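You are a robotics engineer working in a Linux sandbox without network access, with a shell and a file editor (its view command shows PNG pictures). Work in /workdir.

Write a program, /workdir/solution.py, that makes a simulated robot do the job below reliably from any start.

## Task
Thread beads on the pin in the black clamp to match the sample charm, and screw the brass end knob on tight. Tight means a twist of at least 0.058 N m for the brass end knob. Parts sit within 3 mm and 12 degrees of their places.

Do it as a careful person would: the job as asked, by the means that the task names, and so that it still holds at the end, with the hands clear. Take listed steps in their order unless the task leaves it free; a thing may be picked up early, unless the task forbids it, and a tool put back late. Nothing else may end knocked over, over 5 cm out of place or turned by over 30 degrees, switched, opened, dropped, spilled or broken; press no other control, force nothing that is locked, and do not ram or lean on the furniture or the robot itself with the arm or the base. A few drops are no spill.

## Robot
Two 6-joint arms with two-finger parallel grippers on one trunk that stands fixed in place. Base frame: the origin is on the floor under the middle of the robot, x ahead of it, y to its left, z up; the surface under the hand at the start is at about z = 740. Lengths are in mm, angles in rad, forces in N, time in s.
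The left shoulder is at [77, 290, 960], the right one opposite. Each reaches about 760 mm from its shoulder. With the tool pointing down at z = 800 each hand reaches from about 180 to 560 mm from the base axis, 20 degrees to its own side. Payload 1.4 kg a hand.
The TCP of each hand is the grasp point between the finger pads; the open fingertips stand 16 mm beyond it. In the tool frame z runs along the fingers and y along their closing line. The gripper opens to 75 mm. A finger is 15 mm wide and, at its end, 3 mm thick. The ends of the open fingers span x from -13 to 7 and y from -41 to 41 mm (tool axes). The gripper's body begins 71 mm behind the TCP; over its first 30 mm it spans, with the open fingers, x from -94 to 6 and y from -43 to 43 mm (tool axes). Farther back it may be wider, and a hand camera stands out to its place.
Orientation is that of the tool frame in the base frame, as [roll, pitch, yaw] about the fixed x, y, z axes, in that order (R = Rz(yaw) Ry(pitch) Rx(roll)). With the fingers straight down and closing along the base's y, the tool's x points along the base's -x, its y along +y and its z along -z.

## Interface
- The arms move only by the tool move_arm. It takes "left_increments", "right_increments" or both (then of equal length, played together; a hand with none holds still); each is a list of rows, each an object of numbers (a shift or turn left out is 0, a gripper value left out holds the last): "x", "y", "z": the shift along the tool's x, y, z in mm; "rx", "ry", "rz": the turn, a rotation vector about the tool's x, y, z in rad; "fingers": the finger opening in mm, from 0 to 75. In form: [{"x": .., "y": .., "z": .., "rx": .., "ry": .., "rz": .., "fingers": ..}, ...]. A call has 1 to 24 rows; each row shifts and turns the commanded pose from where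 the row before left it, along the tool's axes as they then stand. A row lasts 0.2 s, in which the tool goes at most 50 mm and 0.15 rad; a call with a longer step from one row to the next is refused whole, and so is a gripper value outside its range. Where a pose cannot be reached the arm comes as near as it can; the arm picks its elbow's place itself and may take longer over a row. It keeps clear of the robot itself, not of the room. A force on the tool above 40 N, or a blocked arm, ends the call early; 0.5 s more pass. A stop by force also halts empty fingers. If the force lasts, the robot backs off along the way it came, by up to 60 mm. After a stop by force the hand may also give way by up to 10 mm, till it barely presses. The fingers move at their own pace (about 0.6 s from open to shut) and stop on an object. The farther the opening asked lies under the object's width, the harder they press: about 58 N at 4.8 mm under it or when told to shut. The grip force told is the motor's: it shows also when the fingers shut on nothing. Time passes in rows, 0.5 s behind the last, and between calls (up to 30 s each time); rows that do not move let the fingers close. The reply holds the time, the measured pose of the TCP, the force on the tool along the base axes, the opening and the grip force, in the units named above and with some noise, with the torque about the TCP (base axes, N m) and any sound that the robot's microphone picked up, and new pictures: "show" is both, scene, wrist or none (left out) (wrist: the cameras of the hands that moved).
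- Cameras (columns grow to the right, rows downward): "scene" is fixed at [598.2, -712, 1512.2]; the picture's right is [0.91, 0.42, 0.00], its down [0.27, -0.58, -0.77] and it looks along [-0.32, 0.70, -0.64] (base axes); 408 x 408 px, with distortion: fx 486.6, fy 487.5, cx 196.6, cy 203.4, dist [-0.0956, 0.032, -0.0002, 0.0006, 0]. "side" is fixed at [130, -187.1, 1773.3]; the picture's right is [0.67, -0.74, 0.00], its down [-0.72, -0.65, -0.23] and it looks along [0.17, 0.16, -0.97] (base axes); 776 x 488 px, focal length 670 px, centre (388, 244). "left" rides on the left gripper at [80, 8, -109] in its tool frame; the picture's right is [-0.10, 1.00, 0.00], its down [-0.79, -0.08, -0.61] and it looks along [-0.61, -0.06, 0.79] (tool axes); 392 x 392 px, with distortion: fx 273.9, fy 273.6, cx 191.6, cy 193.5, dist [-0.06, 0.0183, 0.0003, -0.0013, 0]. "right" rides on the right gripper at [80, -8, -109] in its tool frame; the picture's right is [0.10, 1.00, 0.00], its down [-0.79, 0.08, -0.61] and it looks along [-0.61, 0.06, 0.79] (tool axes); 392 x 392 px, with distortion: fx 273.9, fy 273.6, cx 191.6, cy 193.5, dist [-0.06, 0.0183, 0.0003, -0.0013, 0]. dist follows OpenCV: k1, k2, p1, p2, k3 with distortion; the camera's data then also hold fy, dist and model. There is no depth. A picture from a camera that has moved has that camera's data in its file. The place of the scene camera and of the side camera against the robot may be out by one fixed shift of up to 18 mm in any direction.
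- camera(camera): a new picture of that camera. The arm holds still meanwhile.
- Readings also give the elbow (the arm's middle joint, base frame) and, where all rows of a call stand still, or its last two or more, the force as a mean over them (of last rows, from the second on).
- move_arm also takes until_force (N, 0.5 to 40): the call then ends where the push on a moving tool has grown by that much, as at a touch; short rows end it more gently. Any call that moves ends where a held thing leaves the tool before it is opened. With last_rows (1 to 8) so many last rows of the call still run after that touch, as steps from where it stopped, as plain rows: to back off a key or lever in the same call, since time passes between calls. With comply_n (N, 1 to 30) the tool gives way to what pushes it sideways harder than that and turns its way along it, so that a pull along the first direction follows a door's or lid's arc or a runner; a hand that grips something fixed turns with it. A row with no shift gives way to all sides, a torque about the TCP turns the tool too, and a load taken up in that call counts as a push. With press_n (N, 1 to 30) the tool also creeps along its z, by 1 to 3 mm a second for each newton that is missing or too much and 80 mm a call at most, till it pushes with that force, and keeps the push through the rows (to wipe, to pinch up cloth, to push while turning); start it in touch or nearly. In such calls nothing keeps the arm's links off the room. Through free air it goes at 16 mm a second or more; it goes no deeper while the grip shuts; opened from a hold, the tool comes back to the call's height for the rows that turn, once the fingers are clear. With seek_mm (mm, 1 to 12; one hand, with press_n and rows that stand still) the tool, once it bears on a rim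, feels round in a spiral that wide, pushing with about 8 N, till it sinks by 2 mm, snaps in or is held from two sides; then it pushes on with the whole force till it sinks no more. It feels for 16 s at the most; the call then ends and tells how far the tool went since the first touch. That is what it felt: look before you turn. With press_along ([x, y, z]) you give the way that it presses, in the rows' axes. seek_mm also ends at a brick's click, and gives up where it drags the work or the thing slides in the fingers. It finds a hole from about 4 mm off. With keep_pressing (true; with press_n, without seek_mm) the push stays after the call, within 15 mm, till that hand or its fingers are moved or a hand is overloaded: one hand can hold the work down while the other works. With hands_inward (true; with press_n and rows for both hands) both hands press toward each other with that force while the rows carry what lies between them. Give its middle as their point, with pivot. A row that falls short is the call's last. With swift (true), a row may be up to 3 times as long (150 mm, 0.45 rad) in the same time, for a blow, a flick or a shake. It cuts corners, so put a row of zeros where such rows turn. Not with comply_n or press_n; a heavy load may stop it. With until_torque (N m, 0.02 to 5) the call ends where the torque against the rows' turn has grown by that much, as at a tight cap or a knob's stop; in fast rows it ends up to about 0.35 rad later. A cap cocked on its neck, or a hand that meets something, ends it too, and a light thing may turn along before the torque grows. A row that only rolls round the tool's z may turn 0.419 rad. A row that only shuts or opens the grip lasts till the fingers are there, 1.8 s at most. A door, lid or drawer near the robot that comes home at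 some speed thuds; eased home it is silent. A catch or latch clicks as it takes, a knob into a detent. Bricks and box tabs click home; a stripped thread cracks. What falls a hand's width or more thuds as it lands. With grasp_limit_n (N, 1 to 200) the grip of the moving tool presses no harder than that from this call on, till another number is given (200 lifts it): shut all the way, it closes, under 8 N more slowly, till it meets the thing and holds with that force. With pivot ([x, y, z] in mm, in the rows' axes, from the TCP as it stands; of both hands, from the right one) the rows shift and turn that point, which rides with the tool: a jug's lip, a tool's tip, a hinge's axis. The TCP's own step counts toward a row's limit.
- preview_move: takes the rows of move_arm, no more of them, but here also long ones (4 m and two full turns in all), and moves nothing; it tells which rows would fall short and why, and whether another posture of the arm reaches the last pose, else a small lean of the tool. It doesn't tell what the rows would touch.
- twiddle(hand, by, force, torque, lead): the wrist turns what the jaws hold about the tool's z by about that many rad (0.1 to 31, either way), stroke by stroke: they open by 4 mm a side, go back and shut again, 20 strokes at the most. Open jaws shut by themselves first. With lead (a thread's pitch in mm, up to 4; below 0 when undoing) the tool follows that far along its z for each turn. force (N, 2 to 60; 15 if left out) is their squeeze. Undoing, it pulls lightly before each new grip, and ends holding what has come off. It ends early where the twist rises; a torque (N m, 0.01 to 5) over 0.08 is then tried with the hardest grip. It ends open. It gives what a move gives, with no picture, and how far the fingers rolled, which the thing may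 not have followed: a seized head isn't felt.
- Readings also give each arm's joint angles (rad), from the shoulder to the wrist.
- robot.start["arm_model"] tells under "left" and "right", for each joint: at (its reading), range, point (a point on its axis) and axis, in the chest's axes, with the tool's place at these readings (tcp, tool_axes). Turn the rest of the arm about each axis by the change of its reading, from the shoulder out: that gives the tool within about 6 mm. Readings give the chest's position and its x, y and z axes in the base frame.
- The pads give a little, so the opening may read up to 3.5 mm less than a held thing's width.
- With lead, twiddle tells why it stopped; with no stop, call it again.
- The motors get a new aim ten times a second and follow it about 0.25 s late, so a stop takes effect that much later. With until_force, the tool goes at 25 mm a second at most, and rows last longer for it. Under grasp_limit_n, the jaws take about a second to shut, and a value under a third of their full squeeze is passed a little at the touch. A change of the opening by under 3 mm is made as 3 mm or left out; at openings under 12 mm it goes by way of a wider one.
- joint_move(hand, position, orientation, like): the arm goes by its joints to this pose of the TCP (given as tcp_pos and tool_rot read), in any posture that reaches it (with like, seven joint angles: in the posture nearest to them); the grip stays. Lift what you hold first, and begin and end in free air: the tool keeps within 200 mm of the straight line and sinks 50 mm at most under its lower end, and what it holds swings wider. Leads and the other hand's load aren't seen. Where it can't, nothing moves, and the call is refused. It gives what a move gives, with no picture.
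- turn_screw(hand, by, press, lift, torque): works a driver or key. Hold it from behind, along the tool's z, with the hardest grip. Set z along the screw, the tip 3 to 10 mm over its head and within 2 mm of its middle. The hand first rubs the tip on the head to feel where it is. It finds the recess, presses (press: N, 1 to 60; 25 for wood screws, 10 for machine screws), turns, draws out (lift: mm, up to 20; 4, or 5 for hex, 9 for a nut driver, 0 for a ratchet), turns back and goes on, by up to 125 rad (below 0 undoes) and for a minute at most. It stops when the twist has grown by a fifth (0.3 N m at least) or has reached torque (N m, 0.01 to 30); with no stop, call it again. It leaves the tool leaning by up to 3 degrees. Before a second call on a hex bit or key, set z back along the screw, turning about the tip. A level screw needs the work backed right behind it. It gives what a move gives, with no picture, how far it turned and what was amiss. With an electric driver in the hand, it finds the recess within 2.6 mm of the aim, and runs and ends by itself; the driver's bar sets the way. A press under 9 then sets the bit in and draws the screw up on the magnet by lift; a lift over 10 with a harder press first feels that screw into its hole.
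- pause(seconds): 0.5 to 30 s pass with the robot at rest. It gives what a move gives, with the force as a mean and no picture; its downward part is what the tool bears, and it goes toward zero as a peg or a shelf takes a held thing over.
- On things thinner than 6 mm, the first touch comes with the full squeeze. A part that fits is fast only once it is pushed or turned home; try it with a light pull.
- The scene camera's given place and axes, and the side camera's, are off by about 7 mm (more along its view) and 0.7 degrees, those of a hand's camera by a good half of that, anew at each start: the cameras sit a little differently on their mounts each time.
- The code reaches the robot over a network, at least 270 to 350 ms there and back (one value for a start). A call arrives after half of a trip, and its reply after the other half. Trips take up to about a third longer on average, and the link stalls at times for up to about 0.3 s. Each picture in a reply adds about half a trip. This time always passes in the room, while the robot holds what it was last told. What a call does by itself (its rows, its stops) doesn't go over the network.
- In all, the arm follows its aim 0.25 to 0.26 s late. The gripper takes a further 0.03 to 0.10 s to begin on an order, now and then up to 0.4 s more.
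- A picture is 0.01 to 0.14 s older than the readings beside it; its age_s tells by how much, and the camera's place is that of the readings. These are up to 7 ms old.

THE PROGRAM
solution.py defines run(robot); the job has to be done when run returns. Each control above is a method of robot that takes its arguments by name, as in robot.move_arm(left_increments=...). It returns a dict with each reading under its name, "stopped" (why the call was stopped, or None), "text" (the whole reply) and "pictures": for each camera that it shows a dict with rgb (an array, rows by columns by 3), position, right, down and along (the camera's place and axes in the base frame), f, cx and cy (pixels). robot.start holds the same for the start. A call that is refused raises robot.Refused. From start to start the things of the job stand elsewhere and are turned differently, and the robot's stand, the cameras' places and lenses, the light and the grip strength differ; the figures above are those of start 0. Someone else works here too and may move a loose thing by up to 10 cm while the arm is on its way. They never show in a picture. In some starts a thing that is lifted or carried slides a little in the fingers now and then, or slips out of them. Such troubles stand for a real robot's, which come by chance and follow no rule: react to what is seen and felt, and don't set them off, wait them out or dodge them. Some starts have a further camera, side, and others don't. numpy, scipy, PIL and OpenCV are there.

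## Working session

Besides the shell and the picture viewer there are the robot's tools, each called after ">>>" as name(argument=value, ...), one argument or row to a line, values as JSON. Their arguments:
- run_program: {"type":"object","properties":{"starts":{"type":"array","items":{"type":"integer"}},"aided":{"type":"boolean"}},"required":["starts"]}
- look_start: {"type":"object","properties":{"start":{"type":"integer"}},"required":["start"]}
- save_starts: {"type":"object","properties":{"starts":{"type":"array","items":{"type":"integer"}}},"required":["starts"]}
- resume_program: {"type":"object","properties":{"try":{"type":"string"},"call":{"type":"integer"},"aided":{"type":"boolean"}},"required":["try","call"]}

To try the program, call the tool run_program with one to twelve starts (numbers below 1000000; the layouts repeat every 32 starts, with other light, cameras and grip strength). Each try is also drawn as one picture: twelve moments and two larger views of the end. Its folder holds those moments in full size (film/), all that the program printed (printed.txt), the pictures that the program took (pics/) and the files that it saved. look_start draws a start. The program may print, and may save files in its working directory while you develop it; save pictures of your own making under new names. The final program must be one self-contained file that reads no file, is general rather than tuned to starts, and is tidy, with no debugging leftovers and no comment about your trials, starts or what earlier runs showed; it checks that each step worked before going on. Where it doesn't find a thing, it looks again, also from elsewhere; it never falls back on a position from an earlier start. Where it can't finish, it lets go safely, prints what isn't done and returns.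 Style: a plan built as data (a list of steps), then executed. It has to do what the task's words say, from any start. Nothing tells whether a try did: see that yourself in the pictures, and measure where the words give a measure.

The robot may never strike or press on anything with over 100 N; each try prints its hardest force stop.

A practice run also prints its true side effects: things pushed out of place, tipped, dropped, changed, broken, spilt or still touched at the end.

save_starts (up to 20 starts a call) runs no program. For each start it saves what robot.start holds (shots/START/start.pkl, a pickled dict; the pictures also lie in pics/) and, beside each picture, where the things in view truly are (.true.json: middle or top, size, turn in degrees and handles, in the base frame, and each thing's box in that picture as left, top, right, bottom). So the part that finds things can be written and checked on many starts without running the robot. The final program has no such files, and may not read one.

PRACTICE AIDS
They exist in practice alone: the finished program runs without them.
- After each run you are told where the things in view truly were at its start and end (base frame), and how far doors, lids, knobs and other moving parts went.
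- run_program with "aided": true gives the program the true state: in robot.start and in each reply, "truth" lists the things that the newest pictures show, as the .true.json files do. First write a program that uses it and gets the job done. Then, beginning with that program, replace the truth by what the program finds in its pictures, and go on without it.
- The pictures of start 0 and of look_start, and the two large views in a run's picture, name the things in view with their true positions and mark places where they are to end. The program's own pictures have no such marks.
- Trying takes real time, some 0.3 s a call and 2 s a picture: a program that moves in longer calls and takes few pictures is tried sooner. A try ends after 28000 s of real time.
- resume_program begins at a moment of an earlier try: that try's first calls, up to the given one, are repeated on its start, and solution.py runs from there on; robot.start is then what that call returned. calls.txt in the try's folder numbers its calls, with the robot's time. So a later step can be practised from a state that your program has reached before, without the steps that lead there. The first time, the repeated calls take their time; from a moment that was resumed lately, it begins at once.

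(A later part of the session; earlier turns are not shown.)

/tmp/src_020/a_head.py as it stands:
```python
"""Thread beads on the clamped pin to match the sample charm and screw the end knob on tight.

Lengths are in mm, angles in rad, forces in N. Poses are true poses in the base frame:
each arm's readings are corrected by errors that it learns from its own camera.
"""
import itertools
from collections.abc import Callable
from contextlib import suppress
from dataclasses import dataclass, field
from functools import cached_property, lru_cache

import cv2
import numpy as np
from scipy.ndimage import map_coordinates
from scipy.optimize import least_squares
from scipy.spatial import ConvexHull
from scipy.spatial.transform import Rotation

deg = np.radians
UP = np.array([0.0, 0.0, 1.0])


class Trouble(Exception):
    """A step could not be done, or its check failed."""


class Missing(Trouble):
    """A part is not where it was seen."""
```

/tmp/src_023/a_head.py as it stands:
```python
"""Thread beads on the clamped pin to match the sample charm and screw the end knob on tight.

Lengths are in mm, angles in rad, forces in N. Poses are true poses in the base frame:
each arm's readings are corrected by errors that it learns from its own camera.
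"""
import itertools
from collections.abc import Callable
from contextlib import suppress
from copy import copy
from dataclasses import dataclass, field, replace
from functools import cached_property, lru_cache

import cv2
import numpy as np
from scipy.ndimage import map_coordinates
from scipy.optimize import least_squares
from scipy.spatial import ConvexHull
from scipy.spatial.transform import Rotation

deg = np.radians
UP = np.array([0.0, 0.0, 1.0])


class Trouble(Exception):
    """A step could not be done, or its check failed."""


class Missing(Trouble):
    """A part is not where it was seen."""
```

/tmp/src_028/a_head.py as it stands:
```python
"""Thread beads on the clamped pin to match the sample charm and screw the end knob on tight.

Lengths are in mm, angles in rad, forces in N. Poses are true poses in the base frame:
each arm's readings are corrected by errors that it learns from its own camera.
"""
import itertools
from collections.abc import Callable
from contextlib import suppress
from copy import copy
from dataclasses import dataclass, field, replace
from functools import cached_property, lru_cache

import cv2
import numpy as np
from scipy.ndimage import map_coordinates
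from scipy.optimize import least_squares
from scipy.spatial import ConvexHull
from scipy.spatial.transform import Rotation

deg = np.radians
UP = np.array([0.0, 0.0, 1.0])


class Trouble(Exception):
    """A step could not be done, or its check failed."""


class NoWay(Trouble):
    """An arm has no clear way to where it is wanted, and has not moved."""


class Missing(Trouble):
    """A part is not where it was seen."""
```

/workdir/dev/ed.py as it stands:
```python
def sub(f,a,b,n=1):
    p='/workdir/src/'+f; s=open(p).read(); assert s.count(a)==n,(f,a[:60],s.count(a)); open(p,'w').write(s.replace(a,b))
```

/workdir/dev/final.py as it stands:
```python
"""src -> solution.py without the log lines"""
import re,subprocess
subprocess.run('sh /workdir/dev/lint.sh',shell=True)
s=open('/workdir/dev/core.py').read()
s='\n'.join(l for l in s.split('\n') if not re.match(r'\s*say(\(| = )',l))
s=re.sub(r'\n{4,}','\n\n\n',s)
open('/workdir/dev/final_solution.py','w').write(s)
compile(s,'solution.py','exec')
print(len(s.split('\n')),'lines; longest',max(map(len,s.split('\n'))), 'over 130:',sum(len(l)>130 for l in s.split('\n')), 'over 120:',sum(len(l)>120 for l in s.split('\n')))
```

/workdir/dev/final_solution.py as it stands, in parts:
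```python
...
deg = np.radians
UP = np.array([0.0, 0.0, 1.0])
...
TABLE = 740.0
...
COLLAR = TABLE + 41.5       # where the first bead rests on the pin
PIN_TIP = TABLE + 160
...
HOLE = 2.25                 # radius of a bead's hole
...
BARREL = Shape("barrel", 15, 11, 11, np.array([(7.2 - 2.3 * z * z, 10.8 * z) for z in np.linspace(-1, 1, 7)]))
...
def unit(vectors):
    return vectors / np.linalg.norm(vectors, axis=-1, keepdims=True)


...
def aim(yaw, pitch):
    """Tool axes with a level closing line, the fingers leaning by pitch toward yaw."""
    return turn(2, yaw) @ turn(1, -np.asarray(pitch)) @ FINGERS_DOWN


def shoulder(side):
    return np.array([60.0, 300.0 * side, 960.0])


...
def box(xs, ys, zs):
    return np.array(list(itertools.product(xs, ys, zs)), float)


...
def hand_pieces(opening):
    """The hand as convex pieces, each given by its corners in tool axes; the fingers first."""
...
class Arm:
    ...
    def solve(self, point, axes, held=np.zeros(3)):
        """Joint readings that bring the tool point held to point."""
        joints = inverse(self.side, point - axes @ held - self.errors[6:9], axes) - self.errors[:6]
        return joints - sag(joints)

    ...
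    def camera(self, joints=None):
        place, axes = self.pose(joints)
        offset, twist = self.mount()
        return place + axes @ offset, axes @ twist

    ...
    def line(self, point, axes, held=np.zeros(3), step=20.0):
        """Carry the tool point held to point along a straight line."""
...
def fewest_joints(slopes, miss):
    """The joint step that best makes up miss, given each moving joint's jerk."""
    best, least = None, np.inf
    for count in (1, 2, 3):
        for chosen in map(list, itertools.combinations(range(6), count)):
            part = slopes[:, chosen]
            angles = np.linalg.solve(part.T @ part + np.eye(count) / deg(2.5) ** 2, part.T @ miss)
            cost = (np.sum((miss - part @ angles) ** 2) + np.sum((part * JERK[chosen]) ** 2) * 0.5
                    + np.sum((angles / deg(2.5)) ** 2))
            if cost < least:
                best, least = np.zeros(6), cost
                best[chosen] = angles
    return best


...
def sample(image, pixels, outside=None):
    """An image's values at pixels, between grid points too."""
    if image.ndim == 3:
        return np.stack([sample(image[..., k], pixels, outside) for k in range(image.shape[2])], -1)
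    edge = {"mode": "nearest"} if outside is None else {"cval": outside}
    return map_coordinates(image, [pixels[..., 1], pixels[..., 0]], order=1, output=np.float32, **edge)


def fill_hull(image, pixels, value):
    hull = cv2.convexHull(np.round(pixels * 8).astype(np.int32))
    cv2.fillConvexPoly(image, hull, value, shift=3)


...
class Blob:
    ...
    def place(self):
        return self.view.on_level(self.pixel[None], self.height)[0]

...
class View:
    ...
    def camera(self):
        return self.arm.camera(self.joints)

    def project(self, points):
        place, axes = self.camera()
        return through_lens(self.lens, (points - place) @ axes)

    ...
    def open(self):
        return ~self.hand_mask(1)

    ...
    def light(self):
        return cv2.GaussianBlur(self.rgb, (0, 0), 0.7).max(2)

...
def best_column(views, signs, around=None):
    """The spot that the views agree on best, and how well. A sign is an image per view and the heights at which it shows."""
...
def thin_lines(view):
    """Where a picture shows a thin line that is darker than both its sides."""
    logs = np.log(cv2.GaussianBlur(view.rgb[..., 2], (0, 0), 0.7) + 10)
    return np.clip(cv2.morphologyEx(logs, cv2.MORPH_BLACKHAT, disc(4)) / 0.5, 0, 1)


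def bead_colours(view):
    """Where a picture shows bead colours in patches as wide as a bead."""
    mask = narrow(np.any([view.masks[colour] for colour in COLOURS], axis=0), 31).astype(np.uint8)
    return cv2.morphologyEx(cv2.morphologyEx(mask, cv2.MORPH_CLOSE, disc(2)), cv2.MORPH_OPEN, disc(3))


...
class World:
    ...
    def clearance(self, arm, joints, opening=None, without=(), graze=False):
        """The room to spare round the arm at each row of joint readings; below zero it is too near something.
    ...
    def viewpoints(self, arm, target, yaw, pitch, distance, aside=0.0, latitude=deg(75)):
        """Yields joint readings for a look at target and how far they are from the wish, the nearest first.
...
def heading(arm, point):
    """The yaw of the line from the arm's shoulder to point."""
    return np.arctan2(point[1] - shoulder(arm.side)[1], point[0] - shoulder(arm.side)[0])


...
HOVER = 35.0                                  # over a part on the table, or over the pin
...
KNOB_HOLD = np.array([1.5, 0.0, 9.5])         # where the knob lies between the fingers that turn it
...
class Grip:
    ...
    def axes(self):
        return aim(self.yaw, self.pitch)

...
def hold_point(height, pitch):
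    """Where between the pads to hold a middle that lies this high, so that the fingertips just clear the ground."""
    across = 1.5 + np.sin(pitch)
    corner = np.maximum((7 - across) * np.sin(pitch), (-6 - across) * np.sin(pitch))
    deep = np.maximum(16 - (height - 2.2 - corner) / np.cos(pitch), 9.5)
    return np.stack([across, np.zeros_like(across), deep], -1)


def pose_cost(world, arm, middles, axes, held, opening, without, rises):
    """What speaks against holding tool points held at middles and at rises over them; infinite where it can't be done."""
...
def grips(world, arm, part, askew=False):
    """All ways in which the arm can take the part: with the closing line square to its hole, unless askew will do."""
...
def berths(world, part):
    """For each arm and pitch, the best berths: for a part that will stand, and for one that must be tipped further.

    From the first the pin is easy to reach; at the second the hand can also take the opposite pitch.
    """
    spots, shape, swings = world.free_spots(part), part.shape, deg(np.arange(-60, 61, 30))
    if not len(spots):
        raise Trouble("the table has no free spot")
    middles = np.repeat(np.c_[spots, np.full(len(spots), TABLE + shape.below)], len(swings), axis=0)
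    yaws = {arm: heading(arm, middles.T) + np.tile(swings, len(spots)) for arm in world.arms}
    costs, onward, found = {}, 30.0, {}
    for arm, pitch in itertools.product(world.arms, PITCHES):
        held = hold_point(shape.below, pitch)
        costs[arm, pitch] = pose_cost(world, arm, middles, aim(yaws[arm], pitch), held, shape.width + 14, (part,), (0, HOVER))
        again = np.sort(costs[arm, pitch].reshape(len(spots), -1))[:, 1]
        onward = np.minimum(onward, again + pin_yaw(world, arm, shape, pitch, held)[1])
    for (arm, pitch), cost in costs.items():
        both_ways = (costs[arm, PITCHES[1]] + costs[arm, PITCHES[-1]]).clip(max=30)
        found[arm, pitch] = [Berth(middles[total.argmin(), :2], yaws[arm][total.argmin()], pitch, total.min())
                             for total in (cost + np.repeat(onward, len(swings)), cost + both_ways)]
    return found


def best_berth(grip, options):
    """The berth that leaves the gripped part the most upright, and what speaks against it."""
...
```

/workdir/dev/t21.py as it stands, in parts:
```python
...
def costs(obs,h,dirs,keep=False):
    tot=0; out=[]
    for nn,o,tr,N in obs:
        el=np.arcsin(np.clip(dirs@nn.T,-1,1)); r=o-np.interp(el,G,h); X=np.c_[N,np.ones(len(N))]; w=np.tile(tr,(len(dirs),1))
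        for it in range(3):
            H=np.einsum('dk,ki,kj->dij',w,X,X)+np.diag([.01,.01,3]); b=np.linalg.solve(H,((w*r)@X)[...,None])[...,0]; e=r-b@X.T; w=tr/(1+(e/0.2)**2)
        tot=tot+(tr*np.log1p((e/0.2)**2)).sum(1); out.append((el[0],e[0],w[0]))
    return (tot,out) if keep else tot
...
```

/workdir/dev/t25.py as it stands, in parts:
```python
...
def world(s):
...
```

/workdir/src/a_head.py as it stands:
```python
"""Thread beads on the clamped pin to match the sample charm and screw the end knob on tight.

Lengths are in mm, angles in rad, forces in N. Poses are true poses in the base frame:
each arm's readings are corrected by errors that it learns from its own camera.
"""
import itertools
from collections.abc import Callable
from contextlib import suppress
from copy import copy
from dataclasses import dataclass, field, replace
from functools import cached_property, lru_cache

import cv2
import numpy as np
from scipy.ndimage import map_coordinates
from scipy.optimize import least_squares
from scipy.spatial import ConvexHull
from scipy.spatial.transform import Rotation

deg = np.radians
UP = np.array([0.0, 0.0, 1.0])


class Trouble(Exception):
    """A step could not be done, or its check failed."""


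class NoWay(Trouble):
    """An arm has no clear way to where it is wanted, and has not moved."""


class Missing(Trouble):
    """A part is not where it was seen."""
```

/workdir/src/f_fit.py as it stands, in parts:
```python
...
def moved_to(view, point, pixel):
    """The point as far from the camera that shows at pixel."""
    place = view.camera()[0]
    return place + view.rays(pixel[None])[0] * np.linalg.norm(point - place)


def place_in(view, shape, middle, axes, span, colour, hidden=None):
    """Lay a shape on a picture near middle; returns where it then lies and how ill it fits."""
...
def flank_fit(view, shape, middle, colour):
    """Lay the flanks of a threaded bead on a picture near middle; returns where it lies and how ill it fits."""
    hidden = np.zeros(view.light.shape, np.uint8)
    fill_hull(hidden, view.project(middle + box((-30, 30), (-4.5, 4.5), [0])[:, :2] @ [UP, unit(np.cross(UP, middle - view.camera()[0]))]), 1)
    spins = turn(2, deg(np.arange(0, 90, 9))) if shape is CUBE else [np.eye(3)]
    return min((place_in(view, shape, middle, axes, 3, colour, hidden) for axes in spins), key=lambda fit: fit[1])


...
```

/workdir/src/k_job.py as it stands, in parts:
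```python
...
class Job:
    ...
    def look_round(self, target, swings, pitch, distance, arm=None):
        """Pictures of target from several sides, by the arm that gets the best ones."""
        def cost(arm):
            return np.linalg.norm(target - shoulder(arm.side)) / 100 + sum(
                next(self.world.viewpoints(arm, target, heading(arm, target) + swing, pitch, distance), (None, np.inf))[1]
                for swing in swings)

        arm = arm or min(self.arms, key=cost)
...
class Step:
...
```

```bash
cd /workdir; awk 'length>120 && $0 !~ /^ *say\(/ {print FILENAME":"FNR": "$0}' src/*.py
```

```text
src/b_geom.py:126:     return deg(np.stack([none, 1.82 * out, none + 0.3, -0.86 * np.sin(lean + elbow + nod), -0.57 * np.sin(tilt), none], -1))
src/d_view.py:169:         return {**masks, "table": table, "black": (self.light < 0.42 * bright) & (red > -0.02) & (red < 0.2) & (blue > 0)}
src/e_world.py:7: CLAMP = ((box((-18, 18), np.linspace(-24, 24, 7), [6]), 6), (box((-9, 0, 9), (-24, 24), [6]), 6),     # balls that fill it
src/e_world.py:56:     """The spot that the views agree on best, and how well. A sign is an image per view and the heights at which it shows."""
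src/e_world.py:109:         self.pin, pin_score = best_column(views, [([thin_lines(view) for view in views], np.linspace(COLLAR + 15, PIN_TIP - 8, 5)),
src/e_world.py:142:         things = [(self.pin, 60), (self.sample, 50)] + [(part.middle[:2], 10) for part in self.parts if part is not without]
src/e_world.py:174:             if not any(part.colour == new.colour and np.linalg.norm(part.middle - new.middle) < 14 for part in self.parts):
src/e_world.py:241:             vias = arm.solve(place + shifts * random.uniform(20, 230, (count, 1)), Rotation.from_rotvec(tips).as_matrix() @ axes)
src/f_fit.py:103:     fault = (trust * np.minimum((misfit + 0.4 * swell) ** 2, 1) + (seen - trust).clip(0) * 0.3).sum() / (seen.sum() + 1e-3)
src/f_fit.py:130:         total = total + np.pi * HOLE ** 2 * facing * ((sample(dark, pixels) - 0.2) * sample(view.open, pixels, 0)).mean(1)
src/f_fit.py:183:             places, faults = zip(*(place_in(view, shape, middle, axes, span, colour) for view, middle in zip(views, starts)))
src/f_fit.py:210:     """Where the lines of sight to points meet, given that it is within about spread of near; and how far each misses it."""
src/f_fit.py:222:     """For rows of pixels a quarter apart across the pin: how brassy each is, and how much more so than both its sides."""
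src/f_fit.py:226:     return brass, np.minimum(brass - np.roll(brass, gap, 1), brass - np.roll(brass, -gap, 1)) * sample(view.open, grid, 0)
src/f_fit.py:239:     """Where the pin's tip lies in a picture, as a point near tip, and how clearly it shows; the pin is bare down to foot."""
src/f_fit.py:252:     score = ((sums[rows + length] - sums[rows]) / length + (sums[rows + near] - sums[rows]) / near) / 2 - (sums[rows] - sums[rows - 8]) / 8
src/f_fit.py:318:     pixels = view.project(middle + 7.5 * toward + box(range(-3, 4), range(-3, 4), [0])[:, :2] @ [np.cross(UP, toward), UP])
src/f_fit.py:325:     fill_hull(hidden, view.project(middle + box((-30, 30), (-4.5, 4.5), [0])[:, :2] @ [UP, unit(np.cross(UP, middle - view.camera()[0]))]), 1)
src/f_fit.py:335:     places = [place_in(view, KNOB, moved_to(view, knob, pixel), np.eye(3), 4, "gold")[0] for view, (pixel, _) in zip(views, spots)]
src/f_fit.py:347:         tops = (np.array([place for place, _ in fits[shape]]) - shape.below * UP + tops - (shape.above + shape.below) * UP) / 2
src/g_plan.py:55:     """What speaks against holding tool points held at middles and at rises over them; infinite where it can't be done."""
src/g_plan.py:63:         room[able] = np.min([world.clearance(arm, joints[able], opening, without, graze=True) for joints in stack], axis=0)
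src/g_plan.py:77:         turns = np.arange(0, 360, 10) if askew and part.shape is not BARREL else np.add.outer([0, 180], [0, -10, 10]).ravel()
src/g_plan.py:93:         found += [Grip(arm, part, yaws[i], pitches[i], held[i], opening, costs[i]) for i in np.flatnonzero(costs < np.inf)]
src/g_plan.py:110:     """The best grip of an upright part with which it can also be set on the pin; None unless it is among the easier ones."""
src/g_plan.py:152:         costs[arm, pitch] = pose_cost(world, arm, middles, aim(yaws[arm], pitch), held, shape.width + 14, (part,), (0, HOVER))
src/g_plan.py:174:     costs = {grip: 2 * grip.cost + best_berth(grip, options)[1] for arm in world.arms for grip in grips(world, arm, part, askew=True)}
src/g_plan.py:194:         costs = pose_cost(world, arm, np.r_[world.pin, PIN_TIP], aim(yaws, pitch), KNOB_HOLD, KNOB_OPENING, ("pin",), (-2, 25))
src/h_hand.py:111:     """See how the part sits between the fingers; returns its place. In a hold that is not new, a slide must show clearly."""
src/h_hand.py:161:         """Learn from both hands' pictures where the tip is for the holding arm; returns whether they showed it clearly."""
src/h_hand.py:168:         near = max(hand_pieces(round(self.arm.opening))[:2], key=lambda finger: finger.mean(0) @ axes.T @ (side.camera()[0] - middle))
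src/h_hand.py:214:         """Whether the pin stays in the middle of a bead that is nudged aside, as it does not if they merely look in line."""
src/h_hand.py:225:         """Whether the beads follow a small lift, as they do once the knob's thread has caught; if so, lower them again."""
src/k_job.py:52:                 next(self.world.viewpoints(arm, target, heading(arm, target) + swing, pitch, distance), (None, np.inf))[1]
src/k_job.py:176:         return all(bare_pin(view, middle) < 0.8 or front_colours(view, middle)[COLOURS.index(colour)] > 0.75 for view in views)
src/k_job.py:276:         """Run the knob down in long, light strokes; once it resists, go on in short, firm ones till three read as tight."""
src/k_job.py:337:             *(Step(f"thread the {colour} {shape.name} bead", job.thread, (colour, shape)) for colour, shape in job.beads),
```

```bash
cd /workdir/dev; python - <<'E'
from ed import sub
sub('b_geom.py','''    return deg(np.stack([none, 1.82 * out, none + 0.3, -0.86 * np.sin(lean + elbow + nod), -0.57 * np.sin(tilt), none], -1))''',
'''    droop = [none, 1.82 * out, none + 0.3, -0.86 * np.sin(lean + elbow + nod), -0.57 * np.sin(tilt), none]
    return deg(np.stack(droop, -1))''')
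sub('d_view.py','''        return {**masks, "table": table, "black": (self.light < 0.42 * bright) & (red > -0.02) & (red < 0.2) & (blue > 0)}''',
'''        black = (self.light < 0.42 * bright) & (red > -0.02) & (red < 0.2) & (blue > 0)
        return {**masks, "table": table, "black": black}''')
sub('e_world.py','''CLAMP = ((box((-18, 18), np.linspace(-24, 24, 7), [6]), 6), (box((-9, 0, 9), (-24, 24), [6]), 6),     # balls that fill it
         (box((-22, 22), (-28, 28), [10]), 2.5), (box((-7, 7), (-14, 0, 14), [24]), 12),
''','''CLAMP = ((box((-18, 18), np.linspace(-24, 24, 7), [6]), 6),     # middles and radii of balls that fill it
         (box((-9, 0, 9), (-24, 24), [6]), 6),
         (box((-22, 22), (-28, 28), [10]), 2.5),
         (box((-7, 7), (-14, 0, 14), [24]), 12),
''')
sub('e_world.py','''    """The spot that the views agree on best, and how well. A sign is an image per view and the heights at which it shows."""''',
'''    """The spot that the views agree on best, and how well. A sign is an image per view and the heights it shows at."""''')
sub('e_world.py','''        self.pin, pin_score = best_column(views, [([thin_lines(view) for view in views], np.linspace(COLLAR + 15, PIN_TIP - 8, 5)),
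                                                  (black, [TABLE + 18])], self.pin)
        self.sample, sample_score = best_column(views, [([bead_colours(view) for view in views],
                                                         np.linspace(COLLAR, PIN_TIP - 20, 5))], self.sample)
''','''        wire = [thin_lines(view) for view in views], np.linspace(COLLAR + 15, PIN_TIP - 8, 5)
        beads = [bead_colours(view) for view in views], np.linspace(COLLAR, PIN_TIP - 20, 5)
        self.pin, pin_score = best_column(views, [wire, (black, [TABLE + 18])], self.pin)
        self.sample, sample_score = best_column(views, [beads], self.sample)
''')
sub('e_world.py','''        things = [(self.pin, 60), (self.sample, 50)] + [(part.middle[:2], 10) for part in self.parts if part is not without]
''','''        things = [(self.pin, 60), (self.sample, 50)]
        things += [(part.middle[:2], 10) for part in self.parts if part is not without]
''')
sub('e_world.py','''            if not any(part.colour == new.colour and np.linalg.norm(part.middle - new.middle) < 14 for part in self.parts):''',
'''            if not any(old.colour == new.colour and np.linalg.norm(old.middle - new.middle) < 14 for old in self.parts):''')
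sub('e_world.py','''            vias = arm.solve(place + shifts * random.uniform(20, 230, (count, 1)), Rotation.from_rotvec(tips).as_matrix() @ axes)''',
'''            vias = arm.solve(place + shifts * random.uniform(20, 230, (count, 1)),
                             Rotation.from_rotvec(tips).as_matrix() @ axes)''')
sub('f_fit.py','''    fault = (trust * np.minimum((misfit + 0.4 * swell) ** 2, 1) + (seen - trust).clip(0) * 0.3).sum() / (seen.sum() + 1e-3)
    return moved_to(view, middle, view.project(middle) + shift + fine), fault if seen.mean() > 0.3 else 1.0''',
'''    faults = trust * np.minimum((misfit + 0.4 * swell) ** 2, 1) + (seen - trust).clip(0) * 0.3
    fault = faults.sum() / seen.sum() if seen.mean() > 0.3 else 1.0
    return moved_to(view, middle, view.project(middle) + shift + fine), fault''')
sub('f_fit.py','''        total = total + np.pi * HOLE ** 2 * facing * ((sample(dark, pixels) - 0.2) * sample(view.open, pixels, 0)).mean(1)''',
'''        darkness = (sample(dark, pixels) - 0.2) * sample(view.open, pixels, 0)
        total = total + np.pi * HOLE ** 2 * facing * darkness.mean(1)''')
sub('f_fit.py','''zip(*(place_in(view, shape, middle, axes, span, colour) for view, middle in zip(views, starts)))''',
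'''zip(*(place_in(view, shape, start, axes, span, colour)
                                   for view, start in zip(views, starts)))''')
sub('f_fit.py','''"""Where the lines of sight to points meet, given that it is within about spread of near; and how far each misses it."""''',
'''"""Where the lines of sight to points meet, within about spread of near; and how far each misses that place."""''')
sub('f_fit.py','''"""For rows of pixels a quarter apart across the pin: how brassy each is, and how much more so than both its sides."""''',
'''"""For rows of points across the pin, four to a pixel: how brassy each is, and how much more than both its sides."""''')
sub('f_fit.py','''    return brass, np.minimum(brass - np.roll(brass, gap, 1), brass - np.roll(brass, -gap, 1)) * sample(view.open, grid, 0)''',
'''    sides = np.maximum(np.roll(brass, gap, 1), np.roll(brass, -gap, 1))
    return brass, (brass - sides) * sample(view.open, grid, 0)''')
sub('f_fit.py','''"""Where the pin's tip lies in a picture, as a point near tip, and how clearly it shows; the pin is bare down to foot."""''',
'''"""Where a picture shows the end of the pin, which is bare from about tip down to foot; and how clearly."""''')
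sub('f_fit.py','''    score = ((sums[rows + length] - sums[rows]) / length + (sums[rows + near] - sums[rows]) / near) / 2 - (sums[rows] - sums[rows - 8]) / 8
    score -= 0.2''','''    score = ((sums[rows + length] - sums[rows]) / length + (sums[rows + near] - sums[rows]) / near) / 2
    score -= (sums[rows] - sums[rows - 8]) / 8 + 0.2''')
sub('f_fit.py','''    pixels = view.project(middle + 7.5 * toward + box(range(-3, 4), range(-3, 4), [0])[:, :2] @ [np.cross(UP, toward), UP])''',
'''    pixels = view.project(middle + box([7.5], range(-3, 4), range(-3, 4)) @ [toward, np.cross(UP, toward), UP])''')
sub('f_fit.py','''    hidden = np.zeros(view.light.shape, np.uint8)
    fill_hull(hidden, view.project(middle + box((-30, 30), (-4.5, 4.5), [0])[:, :2] @ [UP, unit(np.cross(UP, middle - view.camera()[0]))]), 1)''',
'''    hidden, across = np.zeros(view.light.shape, np.uint8), unit(np.cross(UP, middle - view.camera()[0]))
    fill_hull(hidden, view.project(middle + box((-30, 30), (-4.5, 4.5), [0])[:, :2] @ [UP, across]), 1)''')
sub('f_fit.py','''np.eye(3), 4, "gold")[0] for view, (pixel, _) in zip(views, spots)]''','''np.eye(3), 4, "gold")[0]
              for view, (pixel, _) in zip(views, spots)]''')
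sub('f_fit.py','''        tops = (np.array([place for place, _ in fits[shape]]) - shape.below * UP + tops - (shape.above + shape.below) * UP) / 2
''','''        middles = (np.array([place for place, _ in fits[shape]]) + tops - shape.above * UP) / 2
        tops = middles - shape.below * UP
''')
sub('g_plan.py','''"""What speaks against holding tool points held at middles and at rises over them; infinite where it can't be done."""''',
'''"""What speaks against bringing tool points held to middles and to rises over them; infinite where impossible."""''')
sub('g_plan.py','''np.min([world.clearance(arm, joints[able], opening, without, graze=True) for joints in stack], axis=0)''',
'''np.min([world.clearance(arm, joints[able], opening, without, graze=True) for joints in stack], 0)''')
sub('g_plan.py','''        turns = np.arange(0, 360, 10) if askew and part.shape is not BARREL else np.add.outer([0, 180], [0, -10, 10]).ravel()
''','''        turns = np.arange(0, 360, 10) if askew and part.shape is not BARREL else [0, -10, 10, 180, 170, 190]
''')
sub('g_plan.py','''held[i], opening, costs[i]) for i in np.flatnonzero(costs < np.inf)]''','''held[i], opening, costs[i])
                  for i in np.flatnonzero(costs < np.inf)]''')
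sub('g_plan.py','''"""The best grip of an upright part with which it can also be set on the pin; None unless it is among the easier ones."""''',
'''"""The best grip of an upright part that also serves at the pin; None unless it is among the easier grips."""''')
sub('g_plan.py','''        held = hold_point(shape.below, pitch)
        costs[arm, pitch] = pose_cost(world, arm, middles, aim(yaws[arm], pitch), held, shape.width + 14, (part,), (0, HOVER))''',
'''        axes, held = aim(yaws[arm], pitch), hold_point(shape.below, pitch)
        costs[arm, pitch] = pose_cost(world, arm, middles, axes, held, shape.width + 14, (part,), (0, HOVER))''')
sub('g_plan.py','''best_berth(grip, options)[1] for arm in world.arms''','''best_berth(grip, options)[1]
             for arm in world.arms''')
sub('g_plan.py','''        costs = pose_cost(world, arm, np.r_[world.pin, PIN_TIP], aim(yaws, pitch), KNOB_HOLD''','''        costs = pose_cost(world, arm, tip, aim(yaws, pitch), KNOB_HOLD''')
sub('g_plan.py','''    best, least = None, np.inf
    for arm, pitch in itertools.product(world.arms, deg(np.arange(10''','''    best, least, tip = None, np.inf, np.r_[world.pin, PIN_TIP]
    for arm, pitch in itertools.product(world.arms, deg(np.arange(10''')
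sub('h_hand.py','''"""See how the part sits between the fingers; returns its place. In a hold that is not new, a slide must show clearly."""''',
'''"""See how the part sits between the fingers; returns its place. Except in a new hold, a slide must show clearly."""''')
sub('h_hand.py','''"""Learn from both hands' pictures where the tip is for the holding arm; returns whether they showed it clearly."""''',
'''"""Learn from both hands' pictures where the tip is for the holding arm; returns whether they were clear."""''')
sub('h_hand.py','''        near = max(hand_pieces(round(self.arm.opening))[:2], key=lambda finger: finger.mean(0) @ axes.T @ (side.camera()[0] - middle))''',
'''        near = hand_pieces(round(self.arm.opening))[int(axes[:, 1] @ (side.camera()[0] - middle) > 0)]''')
sub('h_hand.py','''"""Whether the pin stays in the middle of a bead that is nudged aside, as it does not if they merely look in line."""''',
'''"""Whether the pin stays in the middle of a bead that is nudged aside; one that only looks in line does not."""''')
sub('h_hand.py','''"""Whether the beads follow a small lift, as they do once the knob's thread has caught; if so, lower them again."""''',
'''"""Whether the beads follow a small lift, as they do once the knob's thread has caught; if so, lower them."""''')
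sub('k_job.py','''        def cost(arm):
            return np.linalg.norm(target - shoulder(arm.side)) / 100 + sum(
                next(self.world.viewpoints(arm, target, heading(arm, target) + swing, pitch, distance), (None, np.inf))[1]
                for swing in swings)
''','''        def cost(arm):
            found = [self.world.viewpoints(arm, target, heading(arm, target) + swing, pitch, distance) for swing in swings]
            far = np.linalg.norm(target - shoulder(arm.side))
            return far / 100 + sum(next(options, (None, np.inf))[1] for options in found)
'''.replace('heading(arm, target) + swing, pitch, distance) for swing in swings]','yaw, pitch, distance) for yaw in heading(arm, target) + swings]'))
sub('k_job.py','''> 0.75 for view in views)''','''> 0.75
                   for view in views)''')
sub('k_job.py','''"""Run the knob down in long, light strokes; once it resists, go on in short, firm ones till three read as tight."""''',
'''"""Run the knob down in long, light strokes, and from when it resists in short, firm ones till three read tight."""'''.replace(' and from when it resists in',' and once it resists in'))
sub('k_job.py','''            *(Step(f"thread the {colour} {shape.name} bead", job.thread, (colour, shape)) for colour, shape in job.beads),''',
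'''            *(Step(f"thread the {colour} {shape.name} bead", job.thread, (colour, shape))
              for colour, shape in job.beads),''')
E
python final.py; awk 'length>120 {print FNR": "$0}' final_solution.py; grep -n "def hand_pieces" -A8 final_solution.py | tail -5
```

```text
2185 lines; longest 120 over 130: 0 over 120: 0
177-    fingers = [np.array([(x, side * (opening / 2 + y), z) for x, thick, z in piece for y in (0, thick)])
178-               for piece in (tip, root) for side in (-1, 1)]
179-    return fingers + [box((-94, 7), (-45, 45), (-101, -58)),       # rails
180-                      box((-78, -10), (-33, 33), (-195, -101)),    # motor and wrist
181-                      box((-10, 102), (-22, 22), (-140, -102))]    # camera on its stick
```

```bash
cd /workdir/dev; cat > unused.py <<'E'
import ast,sys,re,builtins
s=open(sys.argv[1]).read(); t=ast.parse(s)
loads=[n.id for n in ast.walk(t) if isinstance(n,ast.Name) and isinstance(n.ctx,ast.Load)]+[n.attr for n in ast.walk(t) if isinstance(n,ast.Attribute) and isinstance(n.ctx,ast.Load)]
top=set()
for n in ast.walk(t):
    if isinstance(n,(ast.FunctionDef,ast.ClassDef)):
        if n.name not in loads and n.name not in('run','__init__'): print('unused def',n.name)
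    if isinstance(n,(ast.Import,ast.ImportFrom)):
        for a in n.names:
            if (a.asname or a.name) not in loads: print('unused import',a.name)
    if isinstance(n,ast.Attribute) and isinstance(n.ctx,ast.Store) and n.attr not in loads: print('unused attr',n.attr)
    if isinstance(n,ast.FunctionDef):
        st={x.id for x in ast.walk(n) if isinstance(x,ast.Name) and isinstance(x.ctx,ast.Store)}|{a.arg for a in n.args.args}
        ld={x.id for x in ast.walk(n) if isinstance(x,ast.Name) and isinstance(x.ctx,ast.Load)}
        if st-ld-{'_','self'}: print('unused local',n.name,st-ld-{'_','self'})
for n in t.body:
    if isinstance(n,ast.Assign):
        for x in ast.walk(n):
            if isinstance(x,ast.Name) and isinstance(x.ctx,ast.Store) and x.id not in loads: print('unused const',x.id)
known={x.id for x in ast.walk(t) if isinstance(x,ast.Name) and isinstance(x.ctx,ast.Store)}|{x.arg for x in ast.walk(t) if isinstance(x,ast.arg)}|{x.name for x in ast.walk(t) if isinstance(x,(ast.FunctionDef,ast.ClassDef,ast.ExceptHandler))}|{(a.asname or a.name) for n in ast.walk(t) if isinstance(n,(ast.Import,ast.ImportFrom)) for a in n.names}|set(dir(builtins))
print('undefined',{n.id for n in ast.walk(t) if isinstance(n,ast.Name)}-known)
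print('while:',[n.lineno for n in ast.walk(t) if isinstance(n,ast.While)])
E
python unused.py final_solution.py; grep -n "^# ---" -B3 final_solution.py | head -70
```

```text
undefined set()
while: [1331, 1572, 860]
31-
32-class Missing(Trouble):
33-    """A part is not where it was seen."""
34:# ---------------------------------------------------------------- the things of the job
--
78-BEAD_SHAPES = (ROUND, CUBE, BARREL)
79-
80-
81:# ---------------------------------------------------------------- the arms' geometry
--
181-                      box((-10, 102), (-22, 22), (-140, -102))]    # camera on its stick
182-
183-
184:# ---------------------------------------------------------------- moving an arm
--
397-    return best
398-
399-
400:# ---------------------------------------------------------------- pictures
--
616-    return np.median(tints[alike], axis=0)
617-
618-
619:# ---------------------------------------------------------------- learning the arms' errors
--
688-    places(errors)
689-
690-
691:# ---------------------------------------------------------------- where things are
--
989-    return np.arctan2(point[1] - shoulder(arm.side)[1], point[0] - shoulder(arm.side)[0])
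990-
991-
992:# ---------------------------------------------------------------- measuring a part from close by
--
1344-    return beads
1345-
1346-
1347:# ---------------------------------------------------------------- choosing how to hold a part
--
1548-    return best
1549-
1550-
1551:# ---------------------------------------------------------------- handling a part
--
1770-        return True
1771-
1772-
1773:# ---------------------------------------------------------------- screwing
--
1824-    return twist
1825-
1826-
1827:# ---------------------------------------------------------------- the job
--
2137-                action(arm)
2138-
2139-
2140:# ---------------------------------------------------------------- the plan
```

```bash
cd /workdir; printf '\n\n' >> src/a_head.py; cd dev; python final.py; sed -n 30,38p final_solution.py; cp final_solution.py ../solution.py; cp -r ../src /tmp/src_029
```

```text
2187 lines; longest 120 over 130: 0 over 120: 0


class Missing(Trouble):
    """A part is not where it was seen."""


# ---------------------------------------------------------------- the things of the job

TABLE = 740.0
```

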